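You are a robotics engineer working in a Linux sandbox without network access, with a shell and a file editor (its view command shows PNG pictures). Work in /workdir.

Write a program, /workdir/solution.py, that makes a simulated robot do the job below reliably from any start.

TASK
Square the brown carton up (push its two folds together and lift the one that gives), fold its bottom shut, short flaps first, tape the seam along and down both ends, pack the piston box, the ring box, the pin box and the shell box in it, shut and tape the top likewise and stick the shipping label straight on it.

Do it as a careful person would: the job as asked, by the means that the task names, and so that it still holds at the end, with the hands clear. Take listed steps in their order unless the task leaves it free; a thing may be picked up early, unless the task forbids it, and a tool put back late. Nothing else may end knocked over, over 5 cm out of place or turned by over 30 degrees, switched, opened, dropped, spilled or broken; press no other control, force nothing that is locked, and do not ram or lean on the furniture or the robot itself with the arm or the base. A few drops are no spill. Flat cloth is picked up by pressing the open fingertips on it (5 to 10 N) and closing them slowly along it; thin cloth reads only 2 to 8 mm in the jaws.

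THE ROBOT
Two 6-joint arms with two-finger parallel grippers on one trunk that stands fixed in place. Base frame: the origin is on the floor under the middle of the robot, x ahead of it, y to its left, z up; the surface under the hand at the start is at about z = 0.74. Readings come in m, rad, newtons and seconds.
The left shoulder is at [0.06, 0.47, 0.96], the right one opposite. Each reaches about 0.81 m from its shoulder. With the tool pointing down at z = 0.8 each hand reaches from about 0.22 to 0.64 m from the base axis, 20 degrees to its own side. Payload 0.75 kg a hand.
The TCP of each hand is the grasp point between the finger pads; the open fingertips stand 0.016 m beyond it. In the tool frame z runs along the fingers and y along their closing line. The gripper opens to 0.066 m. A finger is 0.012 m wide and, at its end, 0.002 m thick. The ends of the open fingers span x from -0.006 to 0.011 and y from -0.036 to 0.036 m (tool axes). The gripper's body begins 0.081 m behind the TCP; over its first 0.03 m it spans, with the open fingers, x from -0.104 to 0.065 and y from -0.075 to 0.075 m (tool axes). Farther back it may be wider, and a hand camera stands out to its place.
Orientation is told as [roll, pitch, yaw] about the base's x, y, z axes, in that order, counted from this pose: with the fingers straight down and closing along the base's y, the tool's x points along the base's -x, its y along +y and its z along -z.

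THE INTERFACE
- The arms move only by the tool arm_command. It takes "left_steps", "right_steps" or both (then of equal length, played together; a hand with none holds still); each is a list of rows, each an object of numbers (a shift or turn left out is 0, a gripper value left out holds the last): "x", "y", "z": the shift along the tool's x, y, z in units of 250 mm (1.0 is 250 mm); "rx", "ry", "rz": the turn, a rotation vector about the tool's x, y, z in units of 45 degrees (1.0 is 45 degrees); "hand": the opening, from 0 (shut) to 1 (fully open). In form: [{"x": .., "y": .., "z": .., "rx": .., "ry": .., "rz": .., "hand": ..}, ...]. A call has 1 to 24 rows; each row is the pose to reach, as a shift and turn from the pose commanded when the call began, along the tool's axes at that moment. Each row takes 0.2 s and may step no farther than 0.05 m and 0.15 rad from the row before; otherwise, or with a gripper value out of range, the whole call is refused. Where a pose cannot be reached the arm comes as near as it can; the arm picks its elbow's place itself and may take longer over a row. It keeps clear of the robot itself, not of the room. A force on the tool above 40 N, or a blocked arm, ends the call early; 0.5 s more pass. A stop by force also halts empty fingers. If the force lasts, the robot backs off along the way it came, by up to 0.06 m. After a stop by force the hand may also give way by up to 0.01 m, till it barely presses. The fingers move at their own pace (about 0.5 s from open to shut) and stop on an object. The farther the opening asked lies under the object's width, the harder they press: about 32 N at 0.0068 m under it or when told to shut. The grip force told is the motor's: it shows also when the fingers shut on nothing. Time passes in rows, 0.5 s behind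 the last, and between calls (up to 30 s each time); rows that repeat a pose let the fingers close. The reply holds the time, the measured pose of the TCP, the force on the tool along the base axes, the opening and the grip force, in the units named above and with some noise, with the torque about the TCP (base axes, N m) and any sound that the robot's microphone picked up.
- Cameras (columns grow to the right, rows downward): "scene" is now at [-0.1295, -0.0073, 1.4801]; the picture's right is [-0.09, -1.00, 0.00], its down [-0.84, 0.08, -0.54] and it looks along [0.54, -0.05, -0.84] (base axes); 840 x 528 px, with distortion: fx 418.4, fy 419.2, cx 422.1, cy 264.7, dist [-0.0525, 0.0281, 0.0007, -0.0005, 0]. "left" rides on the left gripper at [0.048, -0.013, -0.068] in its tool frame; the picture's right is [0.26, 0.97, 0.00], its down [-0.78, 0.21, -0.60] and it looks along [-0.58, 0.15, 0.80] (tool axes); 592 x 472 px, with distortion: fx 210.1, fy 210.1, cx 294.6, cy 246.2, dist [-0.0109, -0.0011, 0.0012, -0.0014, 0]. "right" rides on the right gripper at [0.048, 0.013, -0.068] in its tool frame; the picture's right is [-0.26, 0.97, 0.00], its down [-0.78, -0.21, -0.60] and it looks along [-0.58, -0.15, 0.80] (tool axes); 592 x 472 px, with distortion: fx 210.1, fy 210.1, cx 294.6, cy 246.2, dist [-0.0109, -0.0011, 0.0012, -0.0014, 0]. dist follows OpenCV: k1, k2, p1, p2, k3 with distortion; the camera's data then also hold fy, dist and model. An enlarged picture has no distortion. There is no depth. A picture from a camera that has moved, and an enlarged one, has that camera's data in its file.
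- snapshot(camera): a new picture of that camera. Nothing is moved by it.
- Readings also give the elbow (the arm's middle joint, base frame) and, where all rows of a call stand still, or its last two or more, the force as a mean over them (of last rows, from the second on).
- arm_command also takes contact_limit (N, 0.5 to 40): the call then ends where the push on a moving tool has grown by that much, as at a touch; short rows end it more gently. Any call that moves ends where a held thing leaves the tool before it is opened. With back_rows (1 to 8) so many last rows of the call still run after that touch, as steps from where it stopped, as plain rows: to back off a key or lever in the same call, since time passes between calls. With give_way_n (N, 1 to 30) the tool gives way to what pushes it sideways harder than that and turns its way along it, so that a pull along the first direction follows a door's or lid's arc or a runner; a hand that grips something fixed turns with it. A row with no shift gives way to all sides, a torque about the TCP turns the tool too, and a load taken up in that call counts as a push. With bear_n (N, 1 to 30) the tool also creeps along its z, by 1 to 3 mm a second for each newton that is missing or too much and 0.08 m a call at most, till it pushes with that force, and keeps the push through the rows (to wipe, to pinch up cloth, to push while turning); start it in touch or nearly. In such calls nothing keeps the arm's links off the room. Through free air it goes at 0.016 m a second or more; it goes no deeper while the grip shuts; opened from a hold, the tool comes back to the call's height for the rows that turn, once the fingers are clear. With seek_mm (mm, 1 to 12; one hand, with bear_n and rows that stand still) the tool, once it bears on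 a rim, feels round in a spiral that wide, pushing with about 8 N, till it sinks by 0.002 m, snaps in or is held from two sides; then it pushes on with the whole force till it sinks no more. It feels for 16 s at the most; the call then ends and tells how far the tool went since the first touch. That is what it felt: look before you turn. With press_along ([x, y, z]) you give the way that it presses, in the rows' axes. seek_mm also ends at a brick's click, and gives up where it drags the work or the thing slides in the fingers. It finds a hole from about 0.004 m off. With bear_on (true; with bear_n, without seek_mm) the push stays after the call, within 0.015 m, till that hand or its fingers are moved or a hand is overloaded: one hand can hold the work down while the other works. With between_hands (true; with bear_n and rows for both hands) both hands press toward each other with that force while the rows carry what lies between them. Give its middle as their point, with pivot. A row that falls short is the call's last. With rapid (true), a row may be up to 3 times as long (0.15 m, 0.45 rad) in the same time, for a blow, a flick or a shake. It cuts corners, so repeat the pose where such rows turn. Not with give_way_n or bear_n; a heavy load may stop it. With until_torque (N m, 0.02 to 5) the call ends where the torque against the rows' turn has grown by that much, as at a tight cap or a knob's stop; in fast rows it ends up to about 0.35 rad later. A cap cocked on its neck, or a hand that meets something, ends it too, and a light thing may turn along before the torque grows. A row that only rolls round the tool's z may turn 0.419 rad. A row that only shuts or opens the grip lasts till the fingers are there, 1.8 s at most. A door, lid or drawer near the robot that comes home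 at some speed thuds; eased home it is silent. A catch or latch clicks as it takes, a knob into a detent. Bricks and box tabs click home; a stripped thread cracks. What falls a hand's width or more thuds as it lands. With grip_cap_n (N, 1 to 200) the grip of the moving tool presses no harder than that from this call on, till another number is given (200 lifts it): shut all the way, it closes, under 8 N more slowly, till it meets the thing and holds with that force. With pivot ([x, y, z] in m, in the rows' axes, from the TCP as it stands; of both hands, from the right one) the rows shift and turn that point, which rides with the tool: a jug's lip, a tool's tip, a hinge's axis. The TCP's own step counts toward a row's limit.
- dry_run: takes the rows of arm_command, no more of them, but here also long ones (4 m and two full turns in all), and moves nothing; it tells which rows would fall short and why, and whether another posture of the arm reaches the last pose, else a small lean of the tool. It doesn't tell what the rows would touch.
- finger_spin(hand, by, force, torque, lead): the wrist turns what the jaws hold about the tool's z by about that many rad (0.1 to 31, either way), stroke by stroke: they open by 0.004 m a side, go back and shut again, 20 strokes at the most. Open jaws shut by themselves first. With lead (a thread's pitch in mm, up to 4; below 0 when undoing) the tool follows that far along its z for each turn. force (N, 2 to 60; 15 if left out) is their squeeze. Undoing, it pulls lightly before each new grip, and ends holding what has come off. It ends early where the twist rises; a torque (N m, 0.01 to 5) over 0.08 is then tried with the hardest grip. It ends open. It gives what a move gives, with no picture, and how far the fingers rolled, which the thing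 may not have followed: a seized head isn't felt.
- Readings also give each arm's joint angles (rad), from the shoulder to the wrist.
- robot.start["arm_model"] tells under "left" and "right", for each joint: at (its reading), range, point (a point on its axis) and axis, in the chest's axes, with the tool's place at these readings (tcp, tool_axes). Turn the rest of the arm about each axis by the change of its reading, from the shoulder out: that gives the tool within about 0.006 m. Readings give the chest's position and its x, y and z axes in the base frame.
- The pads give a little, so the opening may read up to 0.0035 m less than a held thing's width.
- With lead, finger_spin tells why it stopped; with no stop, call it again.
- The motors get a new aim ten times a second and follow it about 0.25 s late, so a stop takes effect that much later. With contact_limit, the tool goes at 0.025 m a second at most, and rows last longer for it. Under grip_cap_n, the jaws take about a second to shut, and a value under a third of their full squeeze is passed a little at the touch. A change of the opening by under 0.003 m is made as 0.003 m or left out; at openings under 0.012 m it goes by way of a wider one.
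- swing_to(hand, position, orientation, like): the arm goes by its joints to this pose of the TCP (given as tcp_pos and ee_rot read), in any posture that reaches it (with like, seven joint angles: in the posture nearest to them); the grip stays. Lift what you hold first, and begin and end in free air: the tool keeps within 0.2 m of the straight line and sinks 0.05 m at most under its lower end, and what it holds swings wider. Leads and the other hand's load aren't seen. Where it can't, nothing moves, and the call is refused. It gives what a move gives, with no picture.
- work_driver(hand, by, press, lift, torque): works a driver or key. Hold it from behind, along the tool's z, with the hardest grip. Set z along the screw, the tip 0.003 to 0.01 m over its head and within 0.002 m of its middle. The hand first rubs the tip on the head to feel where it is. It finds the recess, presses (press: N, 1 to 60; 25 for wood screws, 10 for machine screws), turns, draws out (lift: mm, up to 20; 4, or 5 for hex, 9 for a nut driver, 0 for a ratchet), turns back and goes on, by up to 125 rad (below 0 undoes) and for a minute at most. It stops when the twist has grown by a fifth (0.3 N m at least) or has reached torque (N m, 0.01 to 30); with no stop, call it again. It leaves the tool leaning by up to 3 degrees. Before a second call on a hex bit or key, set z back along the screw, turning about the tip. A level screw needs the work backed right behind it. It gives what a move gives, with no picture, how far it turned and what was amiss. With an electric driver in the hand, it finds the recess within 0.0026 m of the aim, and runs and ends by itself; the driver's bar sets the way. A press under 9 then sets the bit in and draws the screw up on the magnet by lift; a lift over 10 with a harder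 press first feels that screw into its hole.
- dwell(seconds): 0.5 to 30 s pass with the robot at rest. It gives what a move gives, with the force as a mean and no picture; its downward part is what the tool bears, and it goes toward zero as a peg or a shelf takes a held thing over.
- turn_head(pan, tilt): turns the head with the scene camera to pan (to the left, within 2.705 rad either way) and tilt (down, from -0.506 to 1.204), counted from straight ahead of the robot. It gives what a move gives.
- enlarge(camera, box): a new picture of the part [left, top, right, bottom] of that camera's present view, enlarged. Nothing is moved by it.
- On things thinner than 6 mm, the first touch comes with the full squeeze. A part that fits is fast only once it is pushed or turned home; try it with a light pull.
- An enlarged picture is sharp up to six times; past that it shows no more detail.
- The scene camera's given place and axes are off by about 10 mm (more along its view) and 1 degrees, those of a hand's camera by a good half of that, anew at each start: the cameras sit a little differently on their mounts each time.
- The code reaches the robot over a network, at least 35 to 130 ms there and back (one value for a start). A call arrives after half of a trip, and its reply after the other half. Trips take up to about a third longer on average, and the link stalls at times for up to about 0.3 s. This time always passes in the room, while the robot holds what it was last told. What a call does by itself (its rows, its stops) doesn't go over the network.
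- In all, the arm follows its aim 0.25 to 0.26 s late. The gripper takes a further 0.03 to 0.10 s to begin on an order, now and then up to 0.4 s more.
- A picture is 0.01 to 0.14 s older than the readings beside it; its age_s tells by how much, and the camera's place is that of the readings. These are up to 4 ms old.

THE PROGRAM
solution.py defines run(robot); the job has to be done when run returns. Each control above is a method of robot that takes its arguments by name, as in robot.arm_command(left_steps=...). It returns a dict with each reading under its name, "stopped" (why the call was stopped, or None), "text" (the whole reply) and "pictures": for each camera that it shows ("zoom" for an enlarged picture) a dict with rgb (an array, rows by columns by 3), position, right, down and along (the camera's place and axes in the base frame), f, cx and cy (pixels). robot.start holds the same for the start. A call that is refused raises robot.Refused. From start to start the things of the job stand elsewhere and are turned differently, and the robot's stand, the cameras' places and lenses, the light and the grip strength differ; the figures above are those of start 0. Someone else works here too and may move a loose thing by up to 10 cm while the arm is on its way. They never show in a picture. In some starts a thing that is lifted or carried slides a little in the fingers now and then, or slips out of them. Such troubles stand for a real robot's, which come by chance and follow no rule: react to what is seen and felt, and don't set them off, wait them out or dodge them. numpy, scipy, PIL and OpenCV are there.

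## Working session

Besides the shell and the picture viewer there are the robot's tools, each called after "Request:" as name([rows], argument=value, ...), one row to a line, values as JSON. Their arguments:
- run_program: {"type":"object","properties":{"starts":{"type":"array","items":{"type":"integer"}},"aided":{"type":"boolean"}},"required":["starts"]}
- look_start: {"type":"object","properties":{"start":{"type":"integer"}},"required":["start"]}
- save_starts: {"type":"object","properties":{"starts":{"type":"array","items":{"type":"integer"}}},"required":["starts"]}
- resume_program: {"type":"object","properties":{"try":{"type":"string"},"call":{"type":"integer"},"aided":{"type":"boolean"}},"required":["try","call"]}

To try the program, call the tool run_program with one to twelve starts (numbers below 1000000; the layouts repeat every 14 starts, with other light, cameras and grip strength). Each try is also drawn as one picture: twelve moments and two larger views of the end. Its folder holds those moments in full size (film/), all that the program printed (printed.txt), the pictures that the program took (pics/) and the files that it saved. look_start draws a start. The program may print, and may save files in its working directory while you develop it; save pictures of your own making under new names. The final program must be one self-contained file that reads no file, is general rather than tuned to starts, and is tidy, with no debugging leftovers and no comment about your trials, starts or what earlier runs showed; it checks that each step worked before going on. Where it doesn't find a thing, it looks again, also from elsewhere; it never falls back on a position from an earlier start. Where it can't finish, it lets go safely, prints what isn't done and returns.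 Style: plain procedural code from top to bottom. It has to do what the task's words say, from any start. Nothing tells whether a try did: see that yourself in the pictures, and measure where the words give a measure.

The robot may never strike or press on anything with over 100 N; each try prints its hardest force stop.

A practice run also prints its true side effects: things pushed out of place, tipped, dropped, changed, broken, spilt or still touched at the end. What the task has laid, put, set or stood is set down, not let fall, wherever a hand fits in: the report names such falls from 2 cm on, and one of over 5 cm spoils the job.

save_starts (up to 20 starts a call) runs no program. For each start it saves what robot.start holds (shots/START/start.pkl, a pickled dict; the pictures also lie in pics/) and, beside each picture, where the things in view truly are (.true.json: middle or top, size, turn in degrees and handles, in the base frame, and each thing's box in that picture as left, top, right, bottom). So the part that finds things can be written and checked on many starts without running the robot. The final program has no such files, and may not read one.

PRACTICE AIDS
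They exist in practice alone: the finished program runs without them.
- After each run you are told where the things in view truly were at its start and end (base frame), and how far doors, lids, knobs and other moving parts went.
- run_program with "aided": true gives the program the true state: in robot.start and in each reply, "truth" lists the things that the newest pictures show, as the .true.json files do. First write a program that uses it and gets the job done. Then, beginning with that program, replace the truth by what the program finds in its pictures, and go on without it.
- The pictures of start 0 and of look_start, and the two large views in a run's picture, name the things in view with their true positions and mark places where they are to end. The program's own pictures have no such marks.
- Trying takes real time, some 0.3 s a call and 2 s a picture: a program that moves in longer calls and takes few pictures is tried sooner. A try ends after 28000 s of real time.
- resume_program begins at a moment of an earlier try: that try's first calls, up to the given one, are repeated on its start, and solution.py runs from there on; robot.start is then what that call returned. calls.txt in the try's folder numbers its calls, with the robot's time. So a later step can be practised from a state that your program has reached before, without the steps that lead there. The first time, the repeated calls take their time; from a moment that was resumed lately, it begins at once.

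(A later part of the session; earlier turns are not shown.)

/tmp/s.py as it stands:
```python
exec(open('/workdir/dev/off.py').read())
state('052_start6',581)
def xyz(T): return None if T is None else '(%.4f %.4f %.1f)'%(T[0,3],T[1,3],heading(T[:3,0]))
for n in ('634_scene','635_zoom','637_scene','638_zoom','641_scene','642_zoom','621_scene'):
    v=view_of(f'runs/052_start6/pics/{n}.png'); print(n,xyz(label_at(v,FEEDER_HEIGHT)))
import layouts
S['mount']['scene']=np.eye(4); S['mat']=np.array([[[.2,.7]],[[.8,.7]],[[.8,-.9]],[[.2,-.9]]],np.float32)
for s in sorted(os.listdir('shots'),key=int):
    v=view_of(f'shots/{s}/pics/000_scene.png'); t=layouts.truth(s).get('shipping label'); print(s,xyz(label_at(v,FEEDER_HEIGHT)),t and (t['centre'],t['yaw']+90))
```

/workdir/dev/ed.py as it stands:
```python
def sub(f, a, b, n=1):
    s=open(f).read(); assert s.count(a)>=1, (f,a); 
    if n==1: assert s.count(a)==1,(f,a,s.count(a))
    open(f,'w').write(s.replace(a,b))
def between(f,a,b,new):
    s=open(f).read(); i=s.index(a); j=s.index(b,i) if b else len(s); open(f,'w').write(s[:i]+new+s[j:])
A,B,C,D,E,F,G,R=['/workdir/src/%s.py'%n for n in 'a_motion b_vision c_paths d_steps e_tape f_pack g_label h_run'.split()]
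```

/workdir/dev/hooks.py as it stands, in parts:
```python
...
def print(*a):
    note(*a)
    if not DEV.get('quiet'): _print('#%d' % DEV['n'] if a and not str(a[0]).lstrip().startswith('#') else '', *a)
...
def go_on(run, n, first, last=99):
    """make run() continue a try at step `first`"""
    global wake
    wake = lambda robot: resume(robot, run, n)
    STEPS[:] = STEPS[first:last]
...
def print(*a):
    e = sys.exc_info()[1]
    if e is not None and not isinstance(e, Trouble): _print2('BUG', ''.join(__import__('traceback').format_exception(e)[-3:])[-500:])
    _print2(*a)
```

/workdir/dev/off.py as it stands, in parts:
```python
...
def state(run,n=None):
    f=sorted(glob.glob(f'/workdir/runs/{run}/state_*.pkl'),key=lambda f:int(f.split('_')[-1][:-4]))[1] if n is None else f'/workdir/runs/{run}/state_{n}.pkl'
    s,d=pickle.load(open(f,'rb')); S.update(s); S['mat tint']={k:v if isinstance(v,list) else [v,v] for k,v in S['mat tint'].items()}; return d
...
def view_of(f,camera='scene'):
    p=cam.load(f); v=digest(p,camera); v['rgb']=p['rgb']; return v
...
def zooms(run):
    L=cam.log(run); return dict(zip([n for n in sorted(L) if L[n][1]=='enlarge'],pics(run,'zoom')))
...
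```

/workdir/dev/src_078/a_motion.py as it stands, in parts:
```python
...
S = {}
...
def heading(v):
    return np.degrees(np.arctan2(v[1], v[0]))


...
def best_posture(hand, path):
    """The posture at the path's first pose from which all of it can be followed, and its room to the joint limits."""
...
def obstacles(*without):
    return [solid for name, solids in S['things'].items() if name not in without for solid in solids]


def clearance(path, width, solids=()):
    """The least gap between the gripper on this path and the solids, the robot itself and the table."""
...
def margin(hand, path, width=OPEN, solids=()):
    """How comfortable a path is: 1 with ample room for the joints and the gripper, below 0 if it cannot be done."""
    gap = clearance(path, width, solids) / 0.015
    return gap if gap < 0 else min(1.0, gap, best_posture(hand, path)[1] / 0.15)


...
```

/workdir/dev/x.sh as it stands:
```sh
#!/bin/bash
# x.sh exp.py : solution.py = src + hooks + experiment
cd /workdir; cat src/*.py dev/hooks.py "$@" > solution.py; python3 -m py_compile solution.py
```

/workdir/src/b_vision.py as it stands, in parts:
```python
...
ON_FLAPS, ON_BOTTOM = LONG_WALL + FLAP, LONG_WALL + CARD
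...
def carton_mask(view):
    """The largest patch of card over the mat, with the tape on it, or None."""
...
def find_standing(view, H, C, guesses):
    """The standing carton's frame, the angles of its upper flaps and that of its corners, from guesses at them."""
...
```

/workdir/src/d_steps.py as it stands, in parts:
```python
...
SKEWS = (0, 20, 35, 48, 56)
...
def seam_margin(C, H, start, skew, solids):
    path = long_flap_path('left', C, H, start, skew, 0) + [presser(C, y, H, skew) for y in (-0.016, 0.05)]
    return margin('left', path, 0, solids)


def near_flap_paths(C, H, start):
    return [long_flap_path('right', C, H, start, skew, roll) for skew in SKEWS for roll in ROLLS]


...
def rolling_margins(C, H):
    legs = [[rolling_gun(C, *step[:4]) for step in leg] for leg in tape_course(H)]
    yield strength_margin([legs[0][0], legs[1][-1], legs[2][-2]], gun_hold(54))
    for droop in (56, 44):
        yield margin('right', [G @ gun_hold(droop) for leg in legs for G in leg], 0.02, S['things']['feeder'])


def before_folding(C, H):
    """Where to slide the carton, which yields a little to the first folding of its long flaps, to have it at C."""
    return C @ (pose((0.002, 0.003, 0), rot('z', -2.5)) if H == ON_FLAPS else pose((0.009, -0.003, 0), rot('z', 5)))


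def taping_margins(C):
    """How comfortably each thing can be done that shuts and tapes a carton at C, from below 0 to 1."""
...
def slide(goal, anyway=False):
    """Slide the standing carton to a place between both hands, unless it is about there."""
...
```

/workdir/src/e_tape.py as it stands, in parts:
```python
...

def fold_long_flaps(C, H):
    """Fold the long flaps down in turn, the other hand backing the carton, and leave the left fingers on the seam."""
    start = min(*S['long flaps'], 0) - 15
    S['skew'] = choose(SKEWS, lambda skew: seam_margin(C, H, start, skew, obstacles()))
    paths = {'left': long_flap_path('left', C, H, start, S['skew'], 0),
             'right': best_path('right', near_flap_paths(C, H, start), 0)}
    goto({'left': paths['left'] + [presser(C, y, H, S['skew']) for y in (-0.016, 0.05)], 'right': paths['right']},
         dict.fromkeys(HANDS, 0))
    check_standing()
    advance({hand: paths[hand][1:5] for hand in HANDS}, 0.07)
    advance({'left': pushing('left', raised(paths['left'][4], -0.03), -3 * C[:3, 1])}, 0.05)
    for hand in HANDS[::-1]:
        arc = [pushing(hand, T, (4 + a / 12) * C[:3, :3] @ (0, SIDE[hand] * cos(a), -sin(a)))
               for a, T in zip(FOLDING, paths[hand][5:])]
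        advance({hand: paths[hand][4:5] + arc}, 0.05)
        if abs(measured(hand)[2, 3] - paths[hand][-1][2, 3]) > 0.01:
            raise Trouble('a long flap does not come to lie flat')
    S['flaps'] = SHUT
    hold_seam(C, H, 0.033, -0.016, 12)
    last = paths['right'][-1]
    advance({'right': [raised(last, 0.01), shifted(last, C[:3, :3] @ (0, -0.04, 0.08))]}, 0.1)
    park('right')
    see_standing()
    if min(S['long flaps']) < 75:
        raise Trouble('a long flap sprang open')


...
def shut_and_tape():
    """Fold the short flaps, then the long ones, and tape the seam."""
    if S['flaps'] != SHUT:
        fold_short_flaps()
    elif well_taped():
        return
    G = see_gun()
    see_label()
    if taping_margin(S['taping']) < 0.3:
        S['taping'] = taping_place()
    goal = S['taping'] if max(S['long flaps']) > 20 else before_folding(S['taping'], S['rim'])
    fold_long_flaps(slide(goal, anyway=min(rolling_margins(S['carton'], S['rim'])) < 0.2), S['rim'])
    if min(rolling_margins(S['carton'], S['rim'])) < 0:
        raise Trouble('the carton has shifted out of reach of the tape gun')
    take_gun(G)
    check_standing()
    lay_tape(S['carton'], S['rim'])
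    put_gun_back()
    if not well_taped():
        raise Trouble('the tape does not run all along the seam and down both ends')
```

Request:
run_program(starts=[3013,3004,3007,3008], aided=true)

```text
start 3013: the program ran to its end; ended at 1241 s after 731 calls; force stops 0; side effects: none; picture: runs/088_start3013/film.png
truly, at the start (base frame, m): brown carton middle [0.331, -0.148, 0.742], turned -105.0 degrees; piston box middle [0.435, 0.152, 0.766], turned 135.0 degrees; brown carton inside top [0.288, -0.136, 0.818], turned -105.0 degrees; ring box middle [0.569, -0.17, 0.75], turned 78.0 degrees; pin box middle [0.333, 0.093, 0.752], turned 121.0 degrees; shell box middle [0.428, 0.054, 0.754], turned 77.0 degrees; shipping label middle [0.586, -0.512, 0.815], turned -116.0 degrees; brown carton back top flap middle [0.379, -0.316, 0.751], turned to 0.0 degrees (shut 90.0, open 0.0); brown carton left wall middle [0.339, -0.119, 0.748], turned to 2.0 degrees (shut 90.0, open 0.0); brown carton left bottom flap middle [0.257, -0.097, 0.748], turned to 0.0 degrees (shut 90.0, open 0.0); brown carton left top flap middle [0.421, -0.141, 0.748], turned to 0.0 degrees (shut 90.0, open 0.0); brown carton back wall middle [0.293, -0.293, 0.751], turned to 178.0 degrees (shut 90.0, open 0.0); brown carton front bottom flap middle [0.246, -0.125, 0.742], turned to 0.0 degrees (shut 90.0, open 0.0); brown carton front top flap middle [0.417, -0.171, 0.742], turned to 0.0 degrees (shut 90.0, open 0.0); label feeder middle [0.609, -0.523, 0.777], turned -116.0 degrees; red tape gun middle [0.329, -0.636, 0.769], turned 10.0 degrees
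truly, at the end (base frame, m): brown carton middle [0.454, 0.011, 0.792], turned -90.0 degrees; brown carton inside top [0.377, 0.01, 0.748], turned -90.0 degrees; shipping label middle [0.409, 0.01, 0.845], turned 1.0 degrees
truly, parts that move: brown carton back top flap turns from 90 (shut) to 0 (open) degrees: 0 at the start, -124.7 to 90.7 on the way, 90.2 at the end; brown carton left wall turns from 90 (shut) to 0 (open) degrees: 2 at the start, 2 to 135 on the way, 91.1 at the end; brown carton left bottom flap turns from 90 (shut) to 0 (open) degrees: 0 at the start, 0 to 165.3 on the way, 89.7 at the end; brown carton left top flap turns from 90 (shut) to 0 (open) degrees: 0 at the start, 0 to 164.7 on the way, 94.9 at the end; brown carton back wall turns from 90 (shut) to 0 (open) degrees: 178 at the start, 45 to 178 on the way, 88.9 at the end; brown carton front bottom flap turns from 90 (shut) to 0 (open) degrees: 0 at the start, 0 to 90.8 on the way, 90.1 at the end; brown carton front top flap turns from 90 (shut) to 0 (open) degrees: 0 at the start, -112.4 to 90.6 on the way, 90.5 at the end; brown carton back bottom flap turns from 90 (shut) to 0 (open) degrees: 0 at the start, 0 to 90.7 on the way, 90 at the end
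#304 shut and tape: injected
#328 margin 0.79 (0.370 -0.140 -45) planned (0.365 -0.150 -46)
#588 shut and tape: injected
#624 margin 0.45 (0.371 -0.141 -44) planned (0.365 -0.150 -46)
   #645 hold_seam: heard: rip
#731 The carton is packed, taped and labelled.

start 3004: the program ran to its end; ended at 1190 s after 760 calls; force stops 0; side effects: none; picture: runs/088_start3004/film.png
truly, at the start (base frame, m): brown carton middle [0.416, -0.106, 0.742], turned -83.0 degrees; piston box middle [0.634, -0.082, 0.766], turned 2.0 degrees; brown carton inside top [0.372, -0.111, 0.818], turned -83.0 degrees; ring box middle [0.333, 0.078, 0.75], turned -26.0 degrees; pin box middle [0.419, 0.105, 0.752], turned -49.0 degrees; shell box middle [0.456, 0.272, 0.754], turned 23.0 degrees; shipping label middle [0.611, -0.372, 0.815], turned -108.0 degrees; brown carton back wall middle [0.435, -0.255, 0.751], turned to 178.0 degrees (shut 90.0, open 0.0); brown carton back top flap middle [0.523, -0.243, 0.751], turned to 0.0 degrees (shut 90.0, open 0.0); brown carton back bottom flap middle [0.346, -0.266, 0.751], turned to 0.0 degrees (shut 90.0, open 0.0); label feeder middle [0.636, -0.379, 0.777], turned -108.0 degrees; brown carton front top flap middle [0.504, -0.095, 0.742], turned to 0.0 degrees (shut 90.0, open 0.0); red tape gun middle [0.429, -0.536, 0.769], turned 10.0 degrees; brown carton left wall middle [0.412, -0.076, 0.748], turned to 2.0 degrees (shut 90.0, open 0.0); brown carton front bottom flap middle [0.328, -0.117, 0.742], turned to 0.0 degrees (shut 90.0, open 0.0); brown carton left top flap middle [0.496, -0.065, 0.748], turned to 0.0 degrees (shut 90.0, open 0.0)
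truly, at the end (base frame, m): brown carton middle [0.408, -0.149, 0.792], turned -48.0 degrees; piston box middle [0.319, -0.226, 0.769], turned 132.0 degrees; brown carton inside top [0.351, -0.2, 0.748], turned -48.0 degrees; ring box middle [0.404, -0.201, 0.757], turned -139.0 degrees; pin box middle [0.331, -0.169, 0.759], turned 131.0 degrees; shell box middle [0.373, -0.151, 0.76], turned 131.0 degrees; shipping label middle [0.611, -0.372, 0.815], turned -108.0 degrees; brown carton back top flap middle [0.264, -0.274, 0.855], turned to -72.2 degrees (shut 90.0, open 0.0); brown carton right top flap middle [0.396, -0.25, 0.832], turned to 100.5 degrees (shut 90.0, open 0.0); brown carton front top flap middle [0.433, -0.126, 0.861], turned to -61.6 degrees (shut 90.0, open 0.0); brown carton left top flap middle [0.303, -0.148, 0.832], turned to 101.3 degrees (shut 90.0, open 0.0); brown carton right wall middle [0.421, -0.279, 0.792], turned to 91.0 degrees (shut 90.0, open 0.0); brown carton back wall middle [0.292, -0.249, 0.792], turned to 89.0 degrees (shut 90.0, open 0.0); brown carton left wall middle [0.278, -0.12, 0.792], turned to 91.0 degrees (shut 90.0, open 0.0)
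truly, parts that move: brown carton back wall turns from 90 (shut) to 0 (open) degrees: 178 at the start, 45 to 178 on the way, 89 at the end; brown carton back top flap turns from 90 (shut) to 0 (open) degrees: 0 at the start, -127.4 to 1.2 on the way, -72.2 at the end; brown carton back bottom flap turns from 90 (shut) to 0 (open) degrees: 0 at the start, 0 to 90.6 on the way, 90 at the end; brown carton front top flap turns from 90 (shut) to 0 (open) degrees: 0 at the start, -109.8 to 8.3 on the way, -61.6 at the end; brown carton left wall turns from 90 (shut) to 0 (open) degrees: 2 at the start, 2 to 135 on the way, 91 at the end; brown carton front bottom flap turns from 90 (shut) to 0 (open) degrees: 0 at the start, 0 to 90.8 on the way, 90 at the end; brown carton left top flap turns from 90 (shut) to 0 (open) degrees: 0 at the start, 0 to 166.7 on the way, 101.3 at the end; brown carton right bottom flap turns from 90 (shut) to 0 (open) degrees: -0 at the start, -0 to 160.6 on the way, 89.7 at the end
#96 shift box: the shell box is no longer where it was
   #198 put_box: right hand out of reach, approached as far as the arm can: row 13 (row 13: the arm can't take that pose from this posture; short by 0.022 m and 0.07 rad)
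#322 shut and tape: injected
#346 margin 1.00 (0.333 -0.183 -53) planned (0.335 -0.195 -55)
#596 shut and tape: no free way for the arms
#637 shut and tape: no free way for the arms
#678 shut and tape: no free way for the arms
#719 shut and tape: no free way for the arms
#760 shut and tape: no free way for the arms
#760 Not done: shut and tape the top, put the tape gun back, stick the label on, check the label.

start 3007: the program ran to its end; ended at 1057 s after 633 calls; force stops 0; side effects: none; picture: runs/088_start3007/film.png
truly, at the start (base frame, m): brown carton middle [0.443, 0.142, 0.742], turned -83.0 degrees; piston box middle [0.636, 0.3, 0.766], turned 138.0 degrees; brown carton inside top [0.399, 0.137, 0.818], turned -83.0 degrees; ring box middle [0.442, 0.37, 0.75], turned -173.0 degrees; pin box middle [0.528, 0.357, 0.752], turned -30.0 degrees; shell box middle [0.387, 0.474, 0.754], turned -123.0 degrees; shipping label middle [0.686, -0.21, 0.815], turned -91.0 degrees; brown carton back bottom flap middle [0.374, -0.018, 0.751], turned to 0.0 degrees (shut 90.0, open 0.0); brown carton front bottom flap middle [0.355, 0.131, 0.742], turned to 0.0 degrees (shut 90.0, open 0.0); brown carton left bottom flap middle [0.355, 0.161, 0.748], turned to 0.0 degrees (shut 90.0, open 0.0); brown carton back wall middle [0.462, -0.007, 0.751], turned to 178.0 degrees (shut 90.0, open 0.0); brown carton left wall middle [0.44, 0.172, 0.748], turned to 2.0 degrees (shut 90.0, open 0.0); brown carton back top flap middle [0.55, 0.004, 0.751], turned to 0.0 degrees (shut 90.0, open 0.0); brown carton front top flap middle [0.531, 0.153, 0.742], turned to 0.0 degrees (shut 90.0, open 0.0); brown carton left top flap middle [0.524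, 0.182, 0.748], turned to 0.0 degrees (shut 90.0, open 0.0)
truly, at the end (base frame, m): brown carton middle [0.457, 0.014, 0.792], turned -91.0 degrees; brown carton inside top [0.38, 0.015, 0.748], turned -91.0 degrees; shipping label middle [0.414, 0.014, 0.845], turned 0.0 degrees
truly, parts that move: brown carton back bottom flap turns from 90 (shut) to 0 (open) degrees: 0 at the start, 0 to 90.8 on the way, 90 at the end; brown carton front bottom flap turns from 90 (shut) to 0 (open) degrees: 0 at the start, 0 to 90.9 on the way, 90.1 at the end; brown carton left bottom flap turns from 90 (shut) to 0 (open) degrees: 0 at the start, 0 to 163.9 on the way, 89.7 at the end; brown carton back wall turns from 90 (shut) to 0 (open) degrees: 178 at the start, 45 to 178 on the way, 89.7 at the end; brown carton left wall turns from 90 (shut) to 0 (open) degrees: 2 at the start, 2 to 135 on the way, 90.3 at the end; brown carton back top flap turns from 90 (shut) to 0 (open) degrees: 0 at the start, -125.1 to 90.8 on the way, 90.3 at the end; brown carton front top flap turns from 90 (shut) to 0 (open) degrees: 0 at the start, -112.2 to 90.7 on the way, 90.7 at the end; brown carton left top flap turns from 90 (shut) to 0 (open) degrees: 0 at the start, 0 to 165.5 on the way, 95.6 at the end
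#95 shift box: the ring box is no longer where it was
   #115 put_box STOPPED: stopped in row 5 (left hand): the force on the tool changed by as much as was asked; the c
#211 shut and tape: injected
#236 margin 0.44 (0.383 -0.121 -46) planned (0.380 -0.135 -46)
#494 shut and tape: injected
#530 margin 0.23 (0.383 -0.130 -44) planned (0.380 -0.135 -46)
#633 The carton is packed, taped and labelled.

start 3008: the program ran to its end; ended at 1171 s after 669 calls; force stops 0; side effects: none; picture: runs/088_start3008/film.png
truly, at the start (base frame, m): brown carton middle [0.461, 0.123, 0.742], turned -72.0 degrees; piston box middle [0.646, 0.112, 0.766], turned -57.0 degrees; brown carton inside top [0.419, 0.109, 0.818], turned -72.0 degrees; ring box middle [0.496, 0.387, 0.75], turned -52.0 degrees; pin box middle [0.382, 0.285, 0.752], turned -120.0 degrees; shell box middle [0.294, 0.326, 0.754], turned -17.0 degrees; shipping label middle [0.672, -0.2, 0.815], turned -76.0 degrees; brown carton back bottom flap middle [0.422, -0.047, 0.751], turned to 0.0 degrees (shut 90.0, open 0.0); brown carton front bottom flap middle [0.376, 0.096, 0.742], turned to 0.0 degrees (shut 90.0, open 0.0); brown carton left bottom flap middle [0.371, 0.126, 0.748], turned to 0.0 degrees (shut 90.0, open 0.0); brown carton back wall middle [0.507, -0.02, 0.751], turned to 178.0 degrees (shut 90.0, open 0.0); brown carton left wall middle [0.452, 0.152, 0.748], turned to 2.0 degrees (shut 90.0, open 0.0); brown carton back top flap middle [0.592, 0.008, 0.751], turned to 0.0 degrees (shut 90.0, open 0.0); brown carton front top flap middle [0.546, 0.15, 0.742], turned to 0.0 degrees (shut 90.0, open 0.0); brown carton left top flap middle [0.533, 0.178, 0.748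], turned to 0.0 degrees (shut 90.0, open 0.0); red tape gun middle [0.429, -0.336, 0.769], turned 10.0 degrees
truly, at the end (base frame, m): brown carton middle [0.452, 0.021, 0.792], turned -91.0 degrees; brown carton inside top [0.376, 0.022, 0.748], turned -91.0 degrees; shipping label middle [0.34, 0.019, 0.845], turned -2.0 degrees
truly, parts that move: brown carton back bottom flap turns from 90 (shut) to 0 (open) degrees: 0 at the start, 0 to 90.5 on the way, 90 at the end; brown carton front bottom flap turns from 90 (shut) to 0 (open) degrees: 0 at the start, 0 to 90.5 on the way, 90.1 at the end; brown carton left bottom flap turns from 90 (shut) to 0 (open) degrees: 0 at the start, 0 to 162.7 on the way, 89.7 at the end; brown carton back wall turns from 90 (shut) to 0 (open) degrees: 178 at the start, 45 to 178 on the way, 92.5 at the end; brown carton left wall turns from 90 (shut) to 0 (open) degrees: 2 at the start, 2 to 135 on the way, 87.5 at the end; brown carton back top flap turns from 90 (shut) to 0 (open) degrees: 0 at the start, -124.9 to 90.5 on the way, 90.1 at the end; brown carton front top flap turns from 90 (shut) to 0 (open) degrees: 0 at the start, -109.7 to 90.4 on the way, 90.3 at the end; brown carton left top flap turns from 90 (shut) to 0 (open) degrees: 0 at the start, 0 to 162.6 on the way, 94.3 at the end
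#256 shut and tape: injected
#280 margin 0.73 (0.346 -0.115 -41) planned (0.350 -0.120 -43)
#541 shut and tape: injected
#565 margin 0.75 (0.343 -0.113 -41) planned (0.350 -0.120 -43)
#669 The carton is packed, taped and labelled.
```

```bash
cd /workdir && cat > dev/p3004.py <<'EOF'
exec(open('/workdir/dev/off.py').read())
def carton_view(view): return view, carton_mask(view)
run='088_start3004'
marks=[(l.split()[2],int(l.split()[1])) for l in open(f'/workdir/runs/{run}/notes.txt') if l.startswith('MARK')]
print(marks); state(run,marks[-1][1]); Z=zooms(run)
xyz=lambda T:'(%.3f %.3f %.1f)'%(T[0,3],T[1,3],heading(T[:3,0]))
print('taping',xyz(S['taping']),'goal',xyz(before_folding(S['taping'],ON_BOTTOM)),np.round(list(taping_margins(S['taping'])),2))
print({k:[xyz(s[0]) for s in v] for k,v in S['things'].items()})
for n in (596,637,678):
    k=max(m for m in Z if m<=n)
    C,a,sh=find_standing(view_of(Z[k]),ON_BOTTOM,S['taping'],[(-60,95,-60,95)]); start=min(a[0],a[2],0)-15
    print(n,xyz(C),a.round(),'left',[round(seam_margin(C,ON_BOTTOM,start,s,obstacles()),2) for s in SKEWS],'right',[round(margin('right',p,0,obstacles()),2) for p in near_flap_paths(C,ON_BOTTOM,start)])
    for p in near_flap_paths(C,ON_BOTTOM,start)[-4:]:
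        print('   gap',[round(clearance(p,0,v)*1000) for v in ([],S['things']['gun'],S['things']['feeder'])],'room %.2f'%best_posture('right',p)[1],[round(clearance([T],0,obstacles())*1000) for T in p[:5]])
EOF
python3 dev/p3004.py
```

```text
[('calibrate', 4), ('clear_bench', 72), ('square_up', 234), ('stand_up', 261), ('shut_and_tape', 279), ('tidy_gun', 400), ('turn_over', 402), ('spread_long_flaps', 438), ('pack_box', 451), ('pack_box', 480), ('pack_box', 508), ('pack_box', 537), ('shut_and_tape', 565)]
taping (0.335 -0.195 -55.0) goal (0.338 -0.204 -50.0) [1.39 0.69 2.11 1.13 1.   1.   0.45 1.   1.   1.   1.09 1.   1.   1.   0.67 0.61 1.  ]
{'gun': ['(0.326 -0.568 7.6)', '(0.446 -0.527 7.6)', '(0.536 -0.560 7.6)'], 'feeder': ['(0.623 -0.385 -18.4)', '(0.599 -0.377 -18.4)']}
596 (0.341 -0.198 -48.2) [-74.  95. -59.  95.] left [-60.0, -60.0, 1.0, 1.0, 1.0] right [np.float64(-4.87), np.float64(-3.33), np.float64(-3.14), np.float64(-2.98), np.float64(-1.09), np.float64(-0.79), np.float64(-1.23), np.float64(-1.18), np.float64(-0.37), np.float64(-0.48)]
   gap [-18, -18, -18] room 0.11 [-18, -12, 27, 35, 41]
   gap [-18, -18, -18] room 0.11 [-18, -11, 30, 35, 44]
   gap [-6, -6, -6] room 0.16 [-6, 1, 26, 43, 49]
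   gap [-7, -7, -7] room 0.17 [-7, -1, 30, 44, 50]
637 (0.339 -0.200 -48.3) [-74.  95. -60.  95.] left [-60.0, -60.0, 1.0, 1.0, 1.0] right [np.float64(-4.98), np.float64(-3.45), np.float64(-3.25), np.float64(-3.09), np.float64(-1.21), np.float64(-0.9), np.float64(-1.34), np.float64(-1.29), np.float64(-0.49), np.float64(-0.6)]
   gap [-20, -20, -20] room 0.10 [-20, -13, 26, 34, 39]
   gap [-19, -19, -19] room 0.11 [-19, -13, 28, 33, 42]
   gap [-7, -7, -7] room 0.16 [-7, -1, 25, 41, 48]
   gap [-9, -9, -9] room 0.16 [-9, -2, 29, 42, 48]
678 (0.338 -0.201 -48.3) [-74.  95. -60.  95.] left [-60.0, -60.0, 1.0, 1.0, 1.0] right [np.float64(-5.07), np.float64(-3.53), np.float64(-3.32), np.float64(-3.16), np.float64(-1.29), np.float64(-0.96), np.float64(-1.41), np.float64(-1.36), np.float64(-0.56), np.float64(-0.66)]
   gap [-21, -21, -21] room 0.09 [-21, -14, 25, 33, 38]
   gap [-20, -20, -20] room 0.10 [-20, -14, 27, 32, 41]
   gap [-8, -8, -8] room 0.15 [-8, -2, 24, 40, 47]
   gap [-10, -10, -10] room 0.16 [-10, -3, 28, 41, 47]
```

```bash
cd /workdir && python3 - <<'EOF'
exec(open('/workdir/dev/ed.py').read())
sub(E, '''def fold_long_flaps(C, H):
    """Fold the long flaps down in turn, the other hand backing the carton, and leave the left fingers on the seam."""
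    start = min(*S['long flaps'], 0) - 15
''', '''def outside_flaps():
    """The angle at which the fingers come down behind the long flaps."""
    return min(*S['long flaps'], 0) - 15


def can_fold(C, H):
    return (any(seam_margin(C, H, outside_flaps(), skew, obstacles()) > 0.1 for skew in SKEWS)
            and any(margin('right', path, 0, obstacles()) > 0.1 for path in near_flap_paths(C, H, outside_flaps())))


def slide_for_taping(H):
    """Slide the carton to where its long flaps can be folded and the tape gun then reaches it."""
    if max(S['long flaps']) > 20:
        return slide(S['taping'], anyway=min(rolling_margins(S['carton'], H)) < 0.2)
    C = slide(before_folding(S['taping'], H))
    return C if can_fold(C, H) else slide(S['taping'], anyway=True)


def fold_long_flaps(C, H):
    """Fold the long flaps down in turn, the other hand backing the carton, and leave the left fingers on the seam."""
    start = outside_flaps()
''')
sub(E, '''    goal = S['taping'] if max(S['long flaps']) > 20 else before_folding(S['taping'], S['rim'])
    fold_long_flaps(slide(goal, anyway=min(rolling_margins(S['carton'], S['rim'])) < 0.2), S['rim'])
''', '''    fold_long_flaps(slide_for_taping(S['rim']), S['rim'])
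''')
EOF
cat > dev/e_r.py <<'EOF'
_take, _cf = take_gun, can_fold
def take_gun(G):
    print('margin %.2f' % min(rolling_margins(S['carton'], S['rim'])), xyz(S['carton']), 'planned', xyz(S['taping']))
    return _take(G)
def can_fold(C, H):
    r = _cf(C, H); print('can fold', r, xyz(C)); return r
go_on('088_start3004', 565, 12)
EOF
dev/x.sh dev/e_r.py
```

```text
(no output)
```

Request:
resume_program(try="088_start3004", call=565, aided=true)

```text
start 3004: the program ran to its end; ended at 1194 s after 162 calls; force stops 0; side effects: none; picture: runs/089_start3004/film.png
truly, at the start (base frame, m): brown carton middle [0.416, -0.106, 0.742], turned -83.0 degrees; piston box middle [0.634, -0.082, 0.766], turned 2.0 degrees; brown carton inside top [0.372, -0.111, 0.818], turned -83.0 degrees; ring box middle [0.333, 0.078, 0.75], turned -26.0 degrees; pin box middle [0.419, 0.105, 0.752], turned -49.0 degrees; shell box middle [0.456, 0.272, 0.754], turned 23.0 degrees; shipping label middle [0.611, -0.372, 0.815], turned -108.0 degrees; brown carton back wall middle [0.435, -0.255, 0.751], turned to 178.0 degrees (shut 90.0, open 0.0); brown carton back top flap middle [0.523, -0.243, 0.751], turned to 0.0 degrees (shut 90.0, open 0.0); brown carton back bottom flap middle [0.346, -0.266, 0.751], turned to 0.0 degrees (shut 90.0, open 0.0); label feeder middle [0.636, -0.379, 0.777], turned -108.0 degrees; brown carton front top flap middle [0.504, -0.095, 0.742], turned to 0.0 degrees (shut 90.0, open 0.0); red tape gun middle [0.429, -0.536, 0.769], turned 10.0 degrees; brown carton left wall middle [0.412, -0.076, 0.748], turned to 2.0 degrees (shut 90.0, open 0.0); brown carton front bottom flap middle [0.328, -0.117, 0.742], turned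 to 0.0 degrees (shut 90.0, open 0.0); brown carton left top flap middle [0.496, -0.065, 0.748], turned to 0.0 degrees (shut 90.0, open 0.0)
truly, at the end (base frame, m): brown carton middle [0.459, 0.021, 0.792], turned -88.0 degrees; brown carton inside top [0.382, 0.019, 0.748], turned -88.0 degrees; shipping label middle [0.415, 0.02, 0.845], turned 2.0 degrees
truly, parts that move: brown carton back wall turns from 90 (shut) to 0 (open) degrees: 178 at the start, 45 to 178 on the way, 89.1 at the end; brown carton back top flap turns from 90 (shut) to 0 (open) degrees: 0 at the start, -127.4 to 90.6 on the way, 90.2 at the end; brown carton back bottom flap turns from 90 (shut) to 0 (open) degrees: 0 at the start, 0 to 90.6 on the way, 90 at the end; brown carton front top flap turns from 90 (shut) to 0 (open) degrees: 0 at the start, -109.8 to 90.5 on the way, 90.5 at the end; brown carton left wall turns from 90 (shut) to 0 (open) degrees: 2 at the start, 2 to 135 on the way, 90.9 at the end; brown carton front bottom flap turns from 90 (shut) to 0 (open) degrees: 0 at the start, 0 to 90.8 on the way, 90.1 at the end; brown carton left top flap turns from 90 (shut) to 0 (open) degrees: 0 at the start, 0 to 164.2 on the way, 94.5 at the end; brown carton left bottom flap turns from 90 (shut) to 0 (open) degrees: 0 at the start, 0 to 165 on the way, 89.7 at the end
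#596 can fold False (0.340 -0.199 -48)
#621 margin 0.90 (0.332 -0.184 -56) planned (0.335 -0.195 -55)
#727 The carton is packed, taped and labelled.
```

```bash
cd /workdir && cat src/*.py > solution.py && python3 -m py_compile solution.py && python3 dev/lint.py; awk 'length>120' solution.py | wc -l; cp solution.py dev/final_090.py; grep -n -i -E "debug|trial|start [0-9]|open\(|pickle" solution.py
```

```text
unused []
0
```

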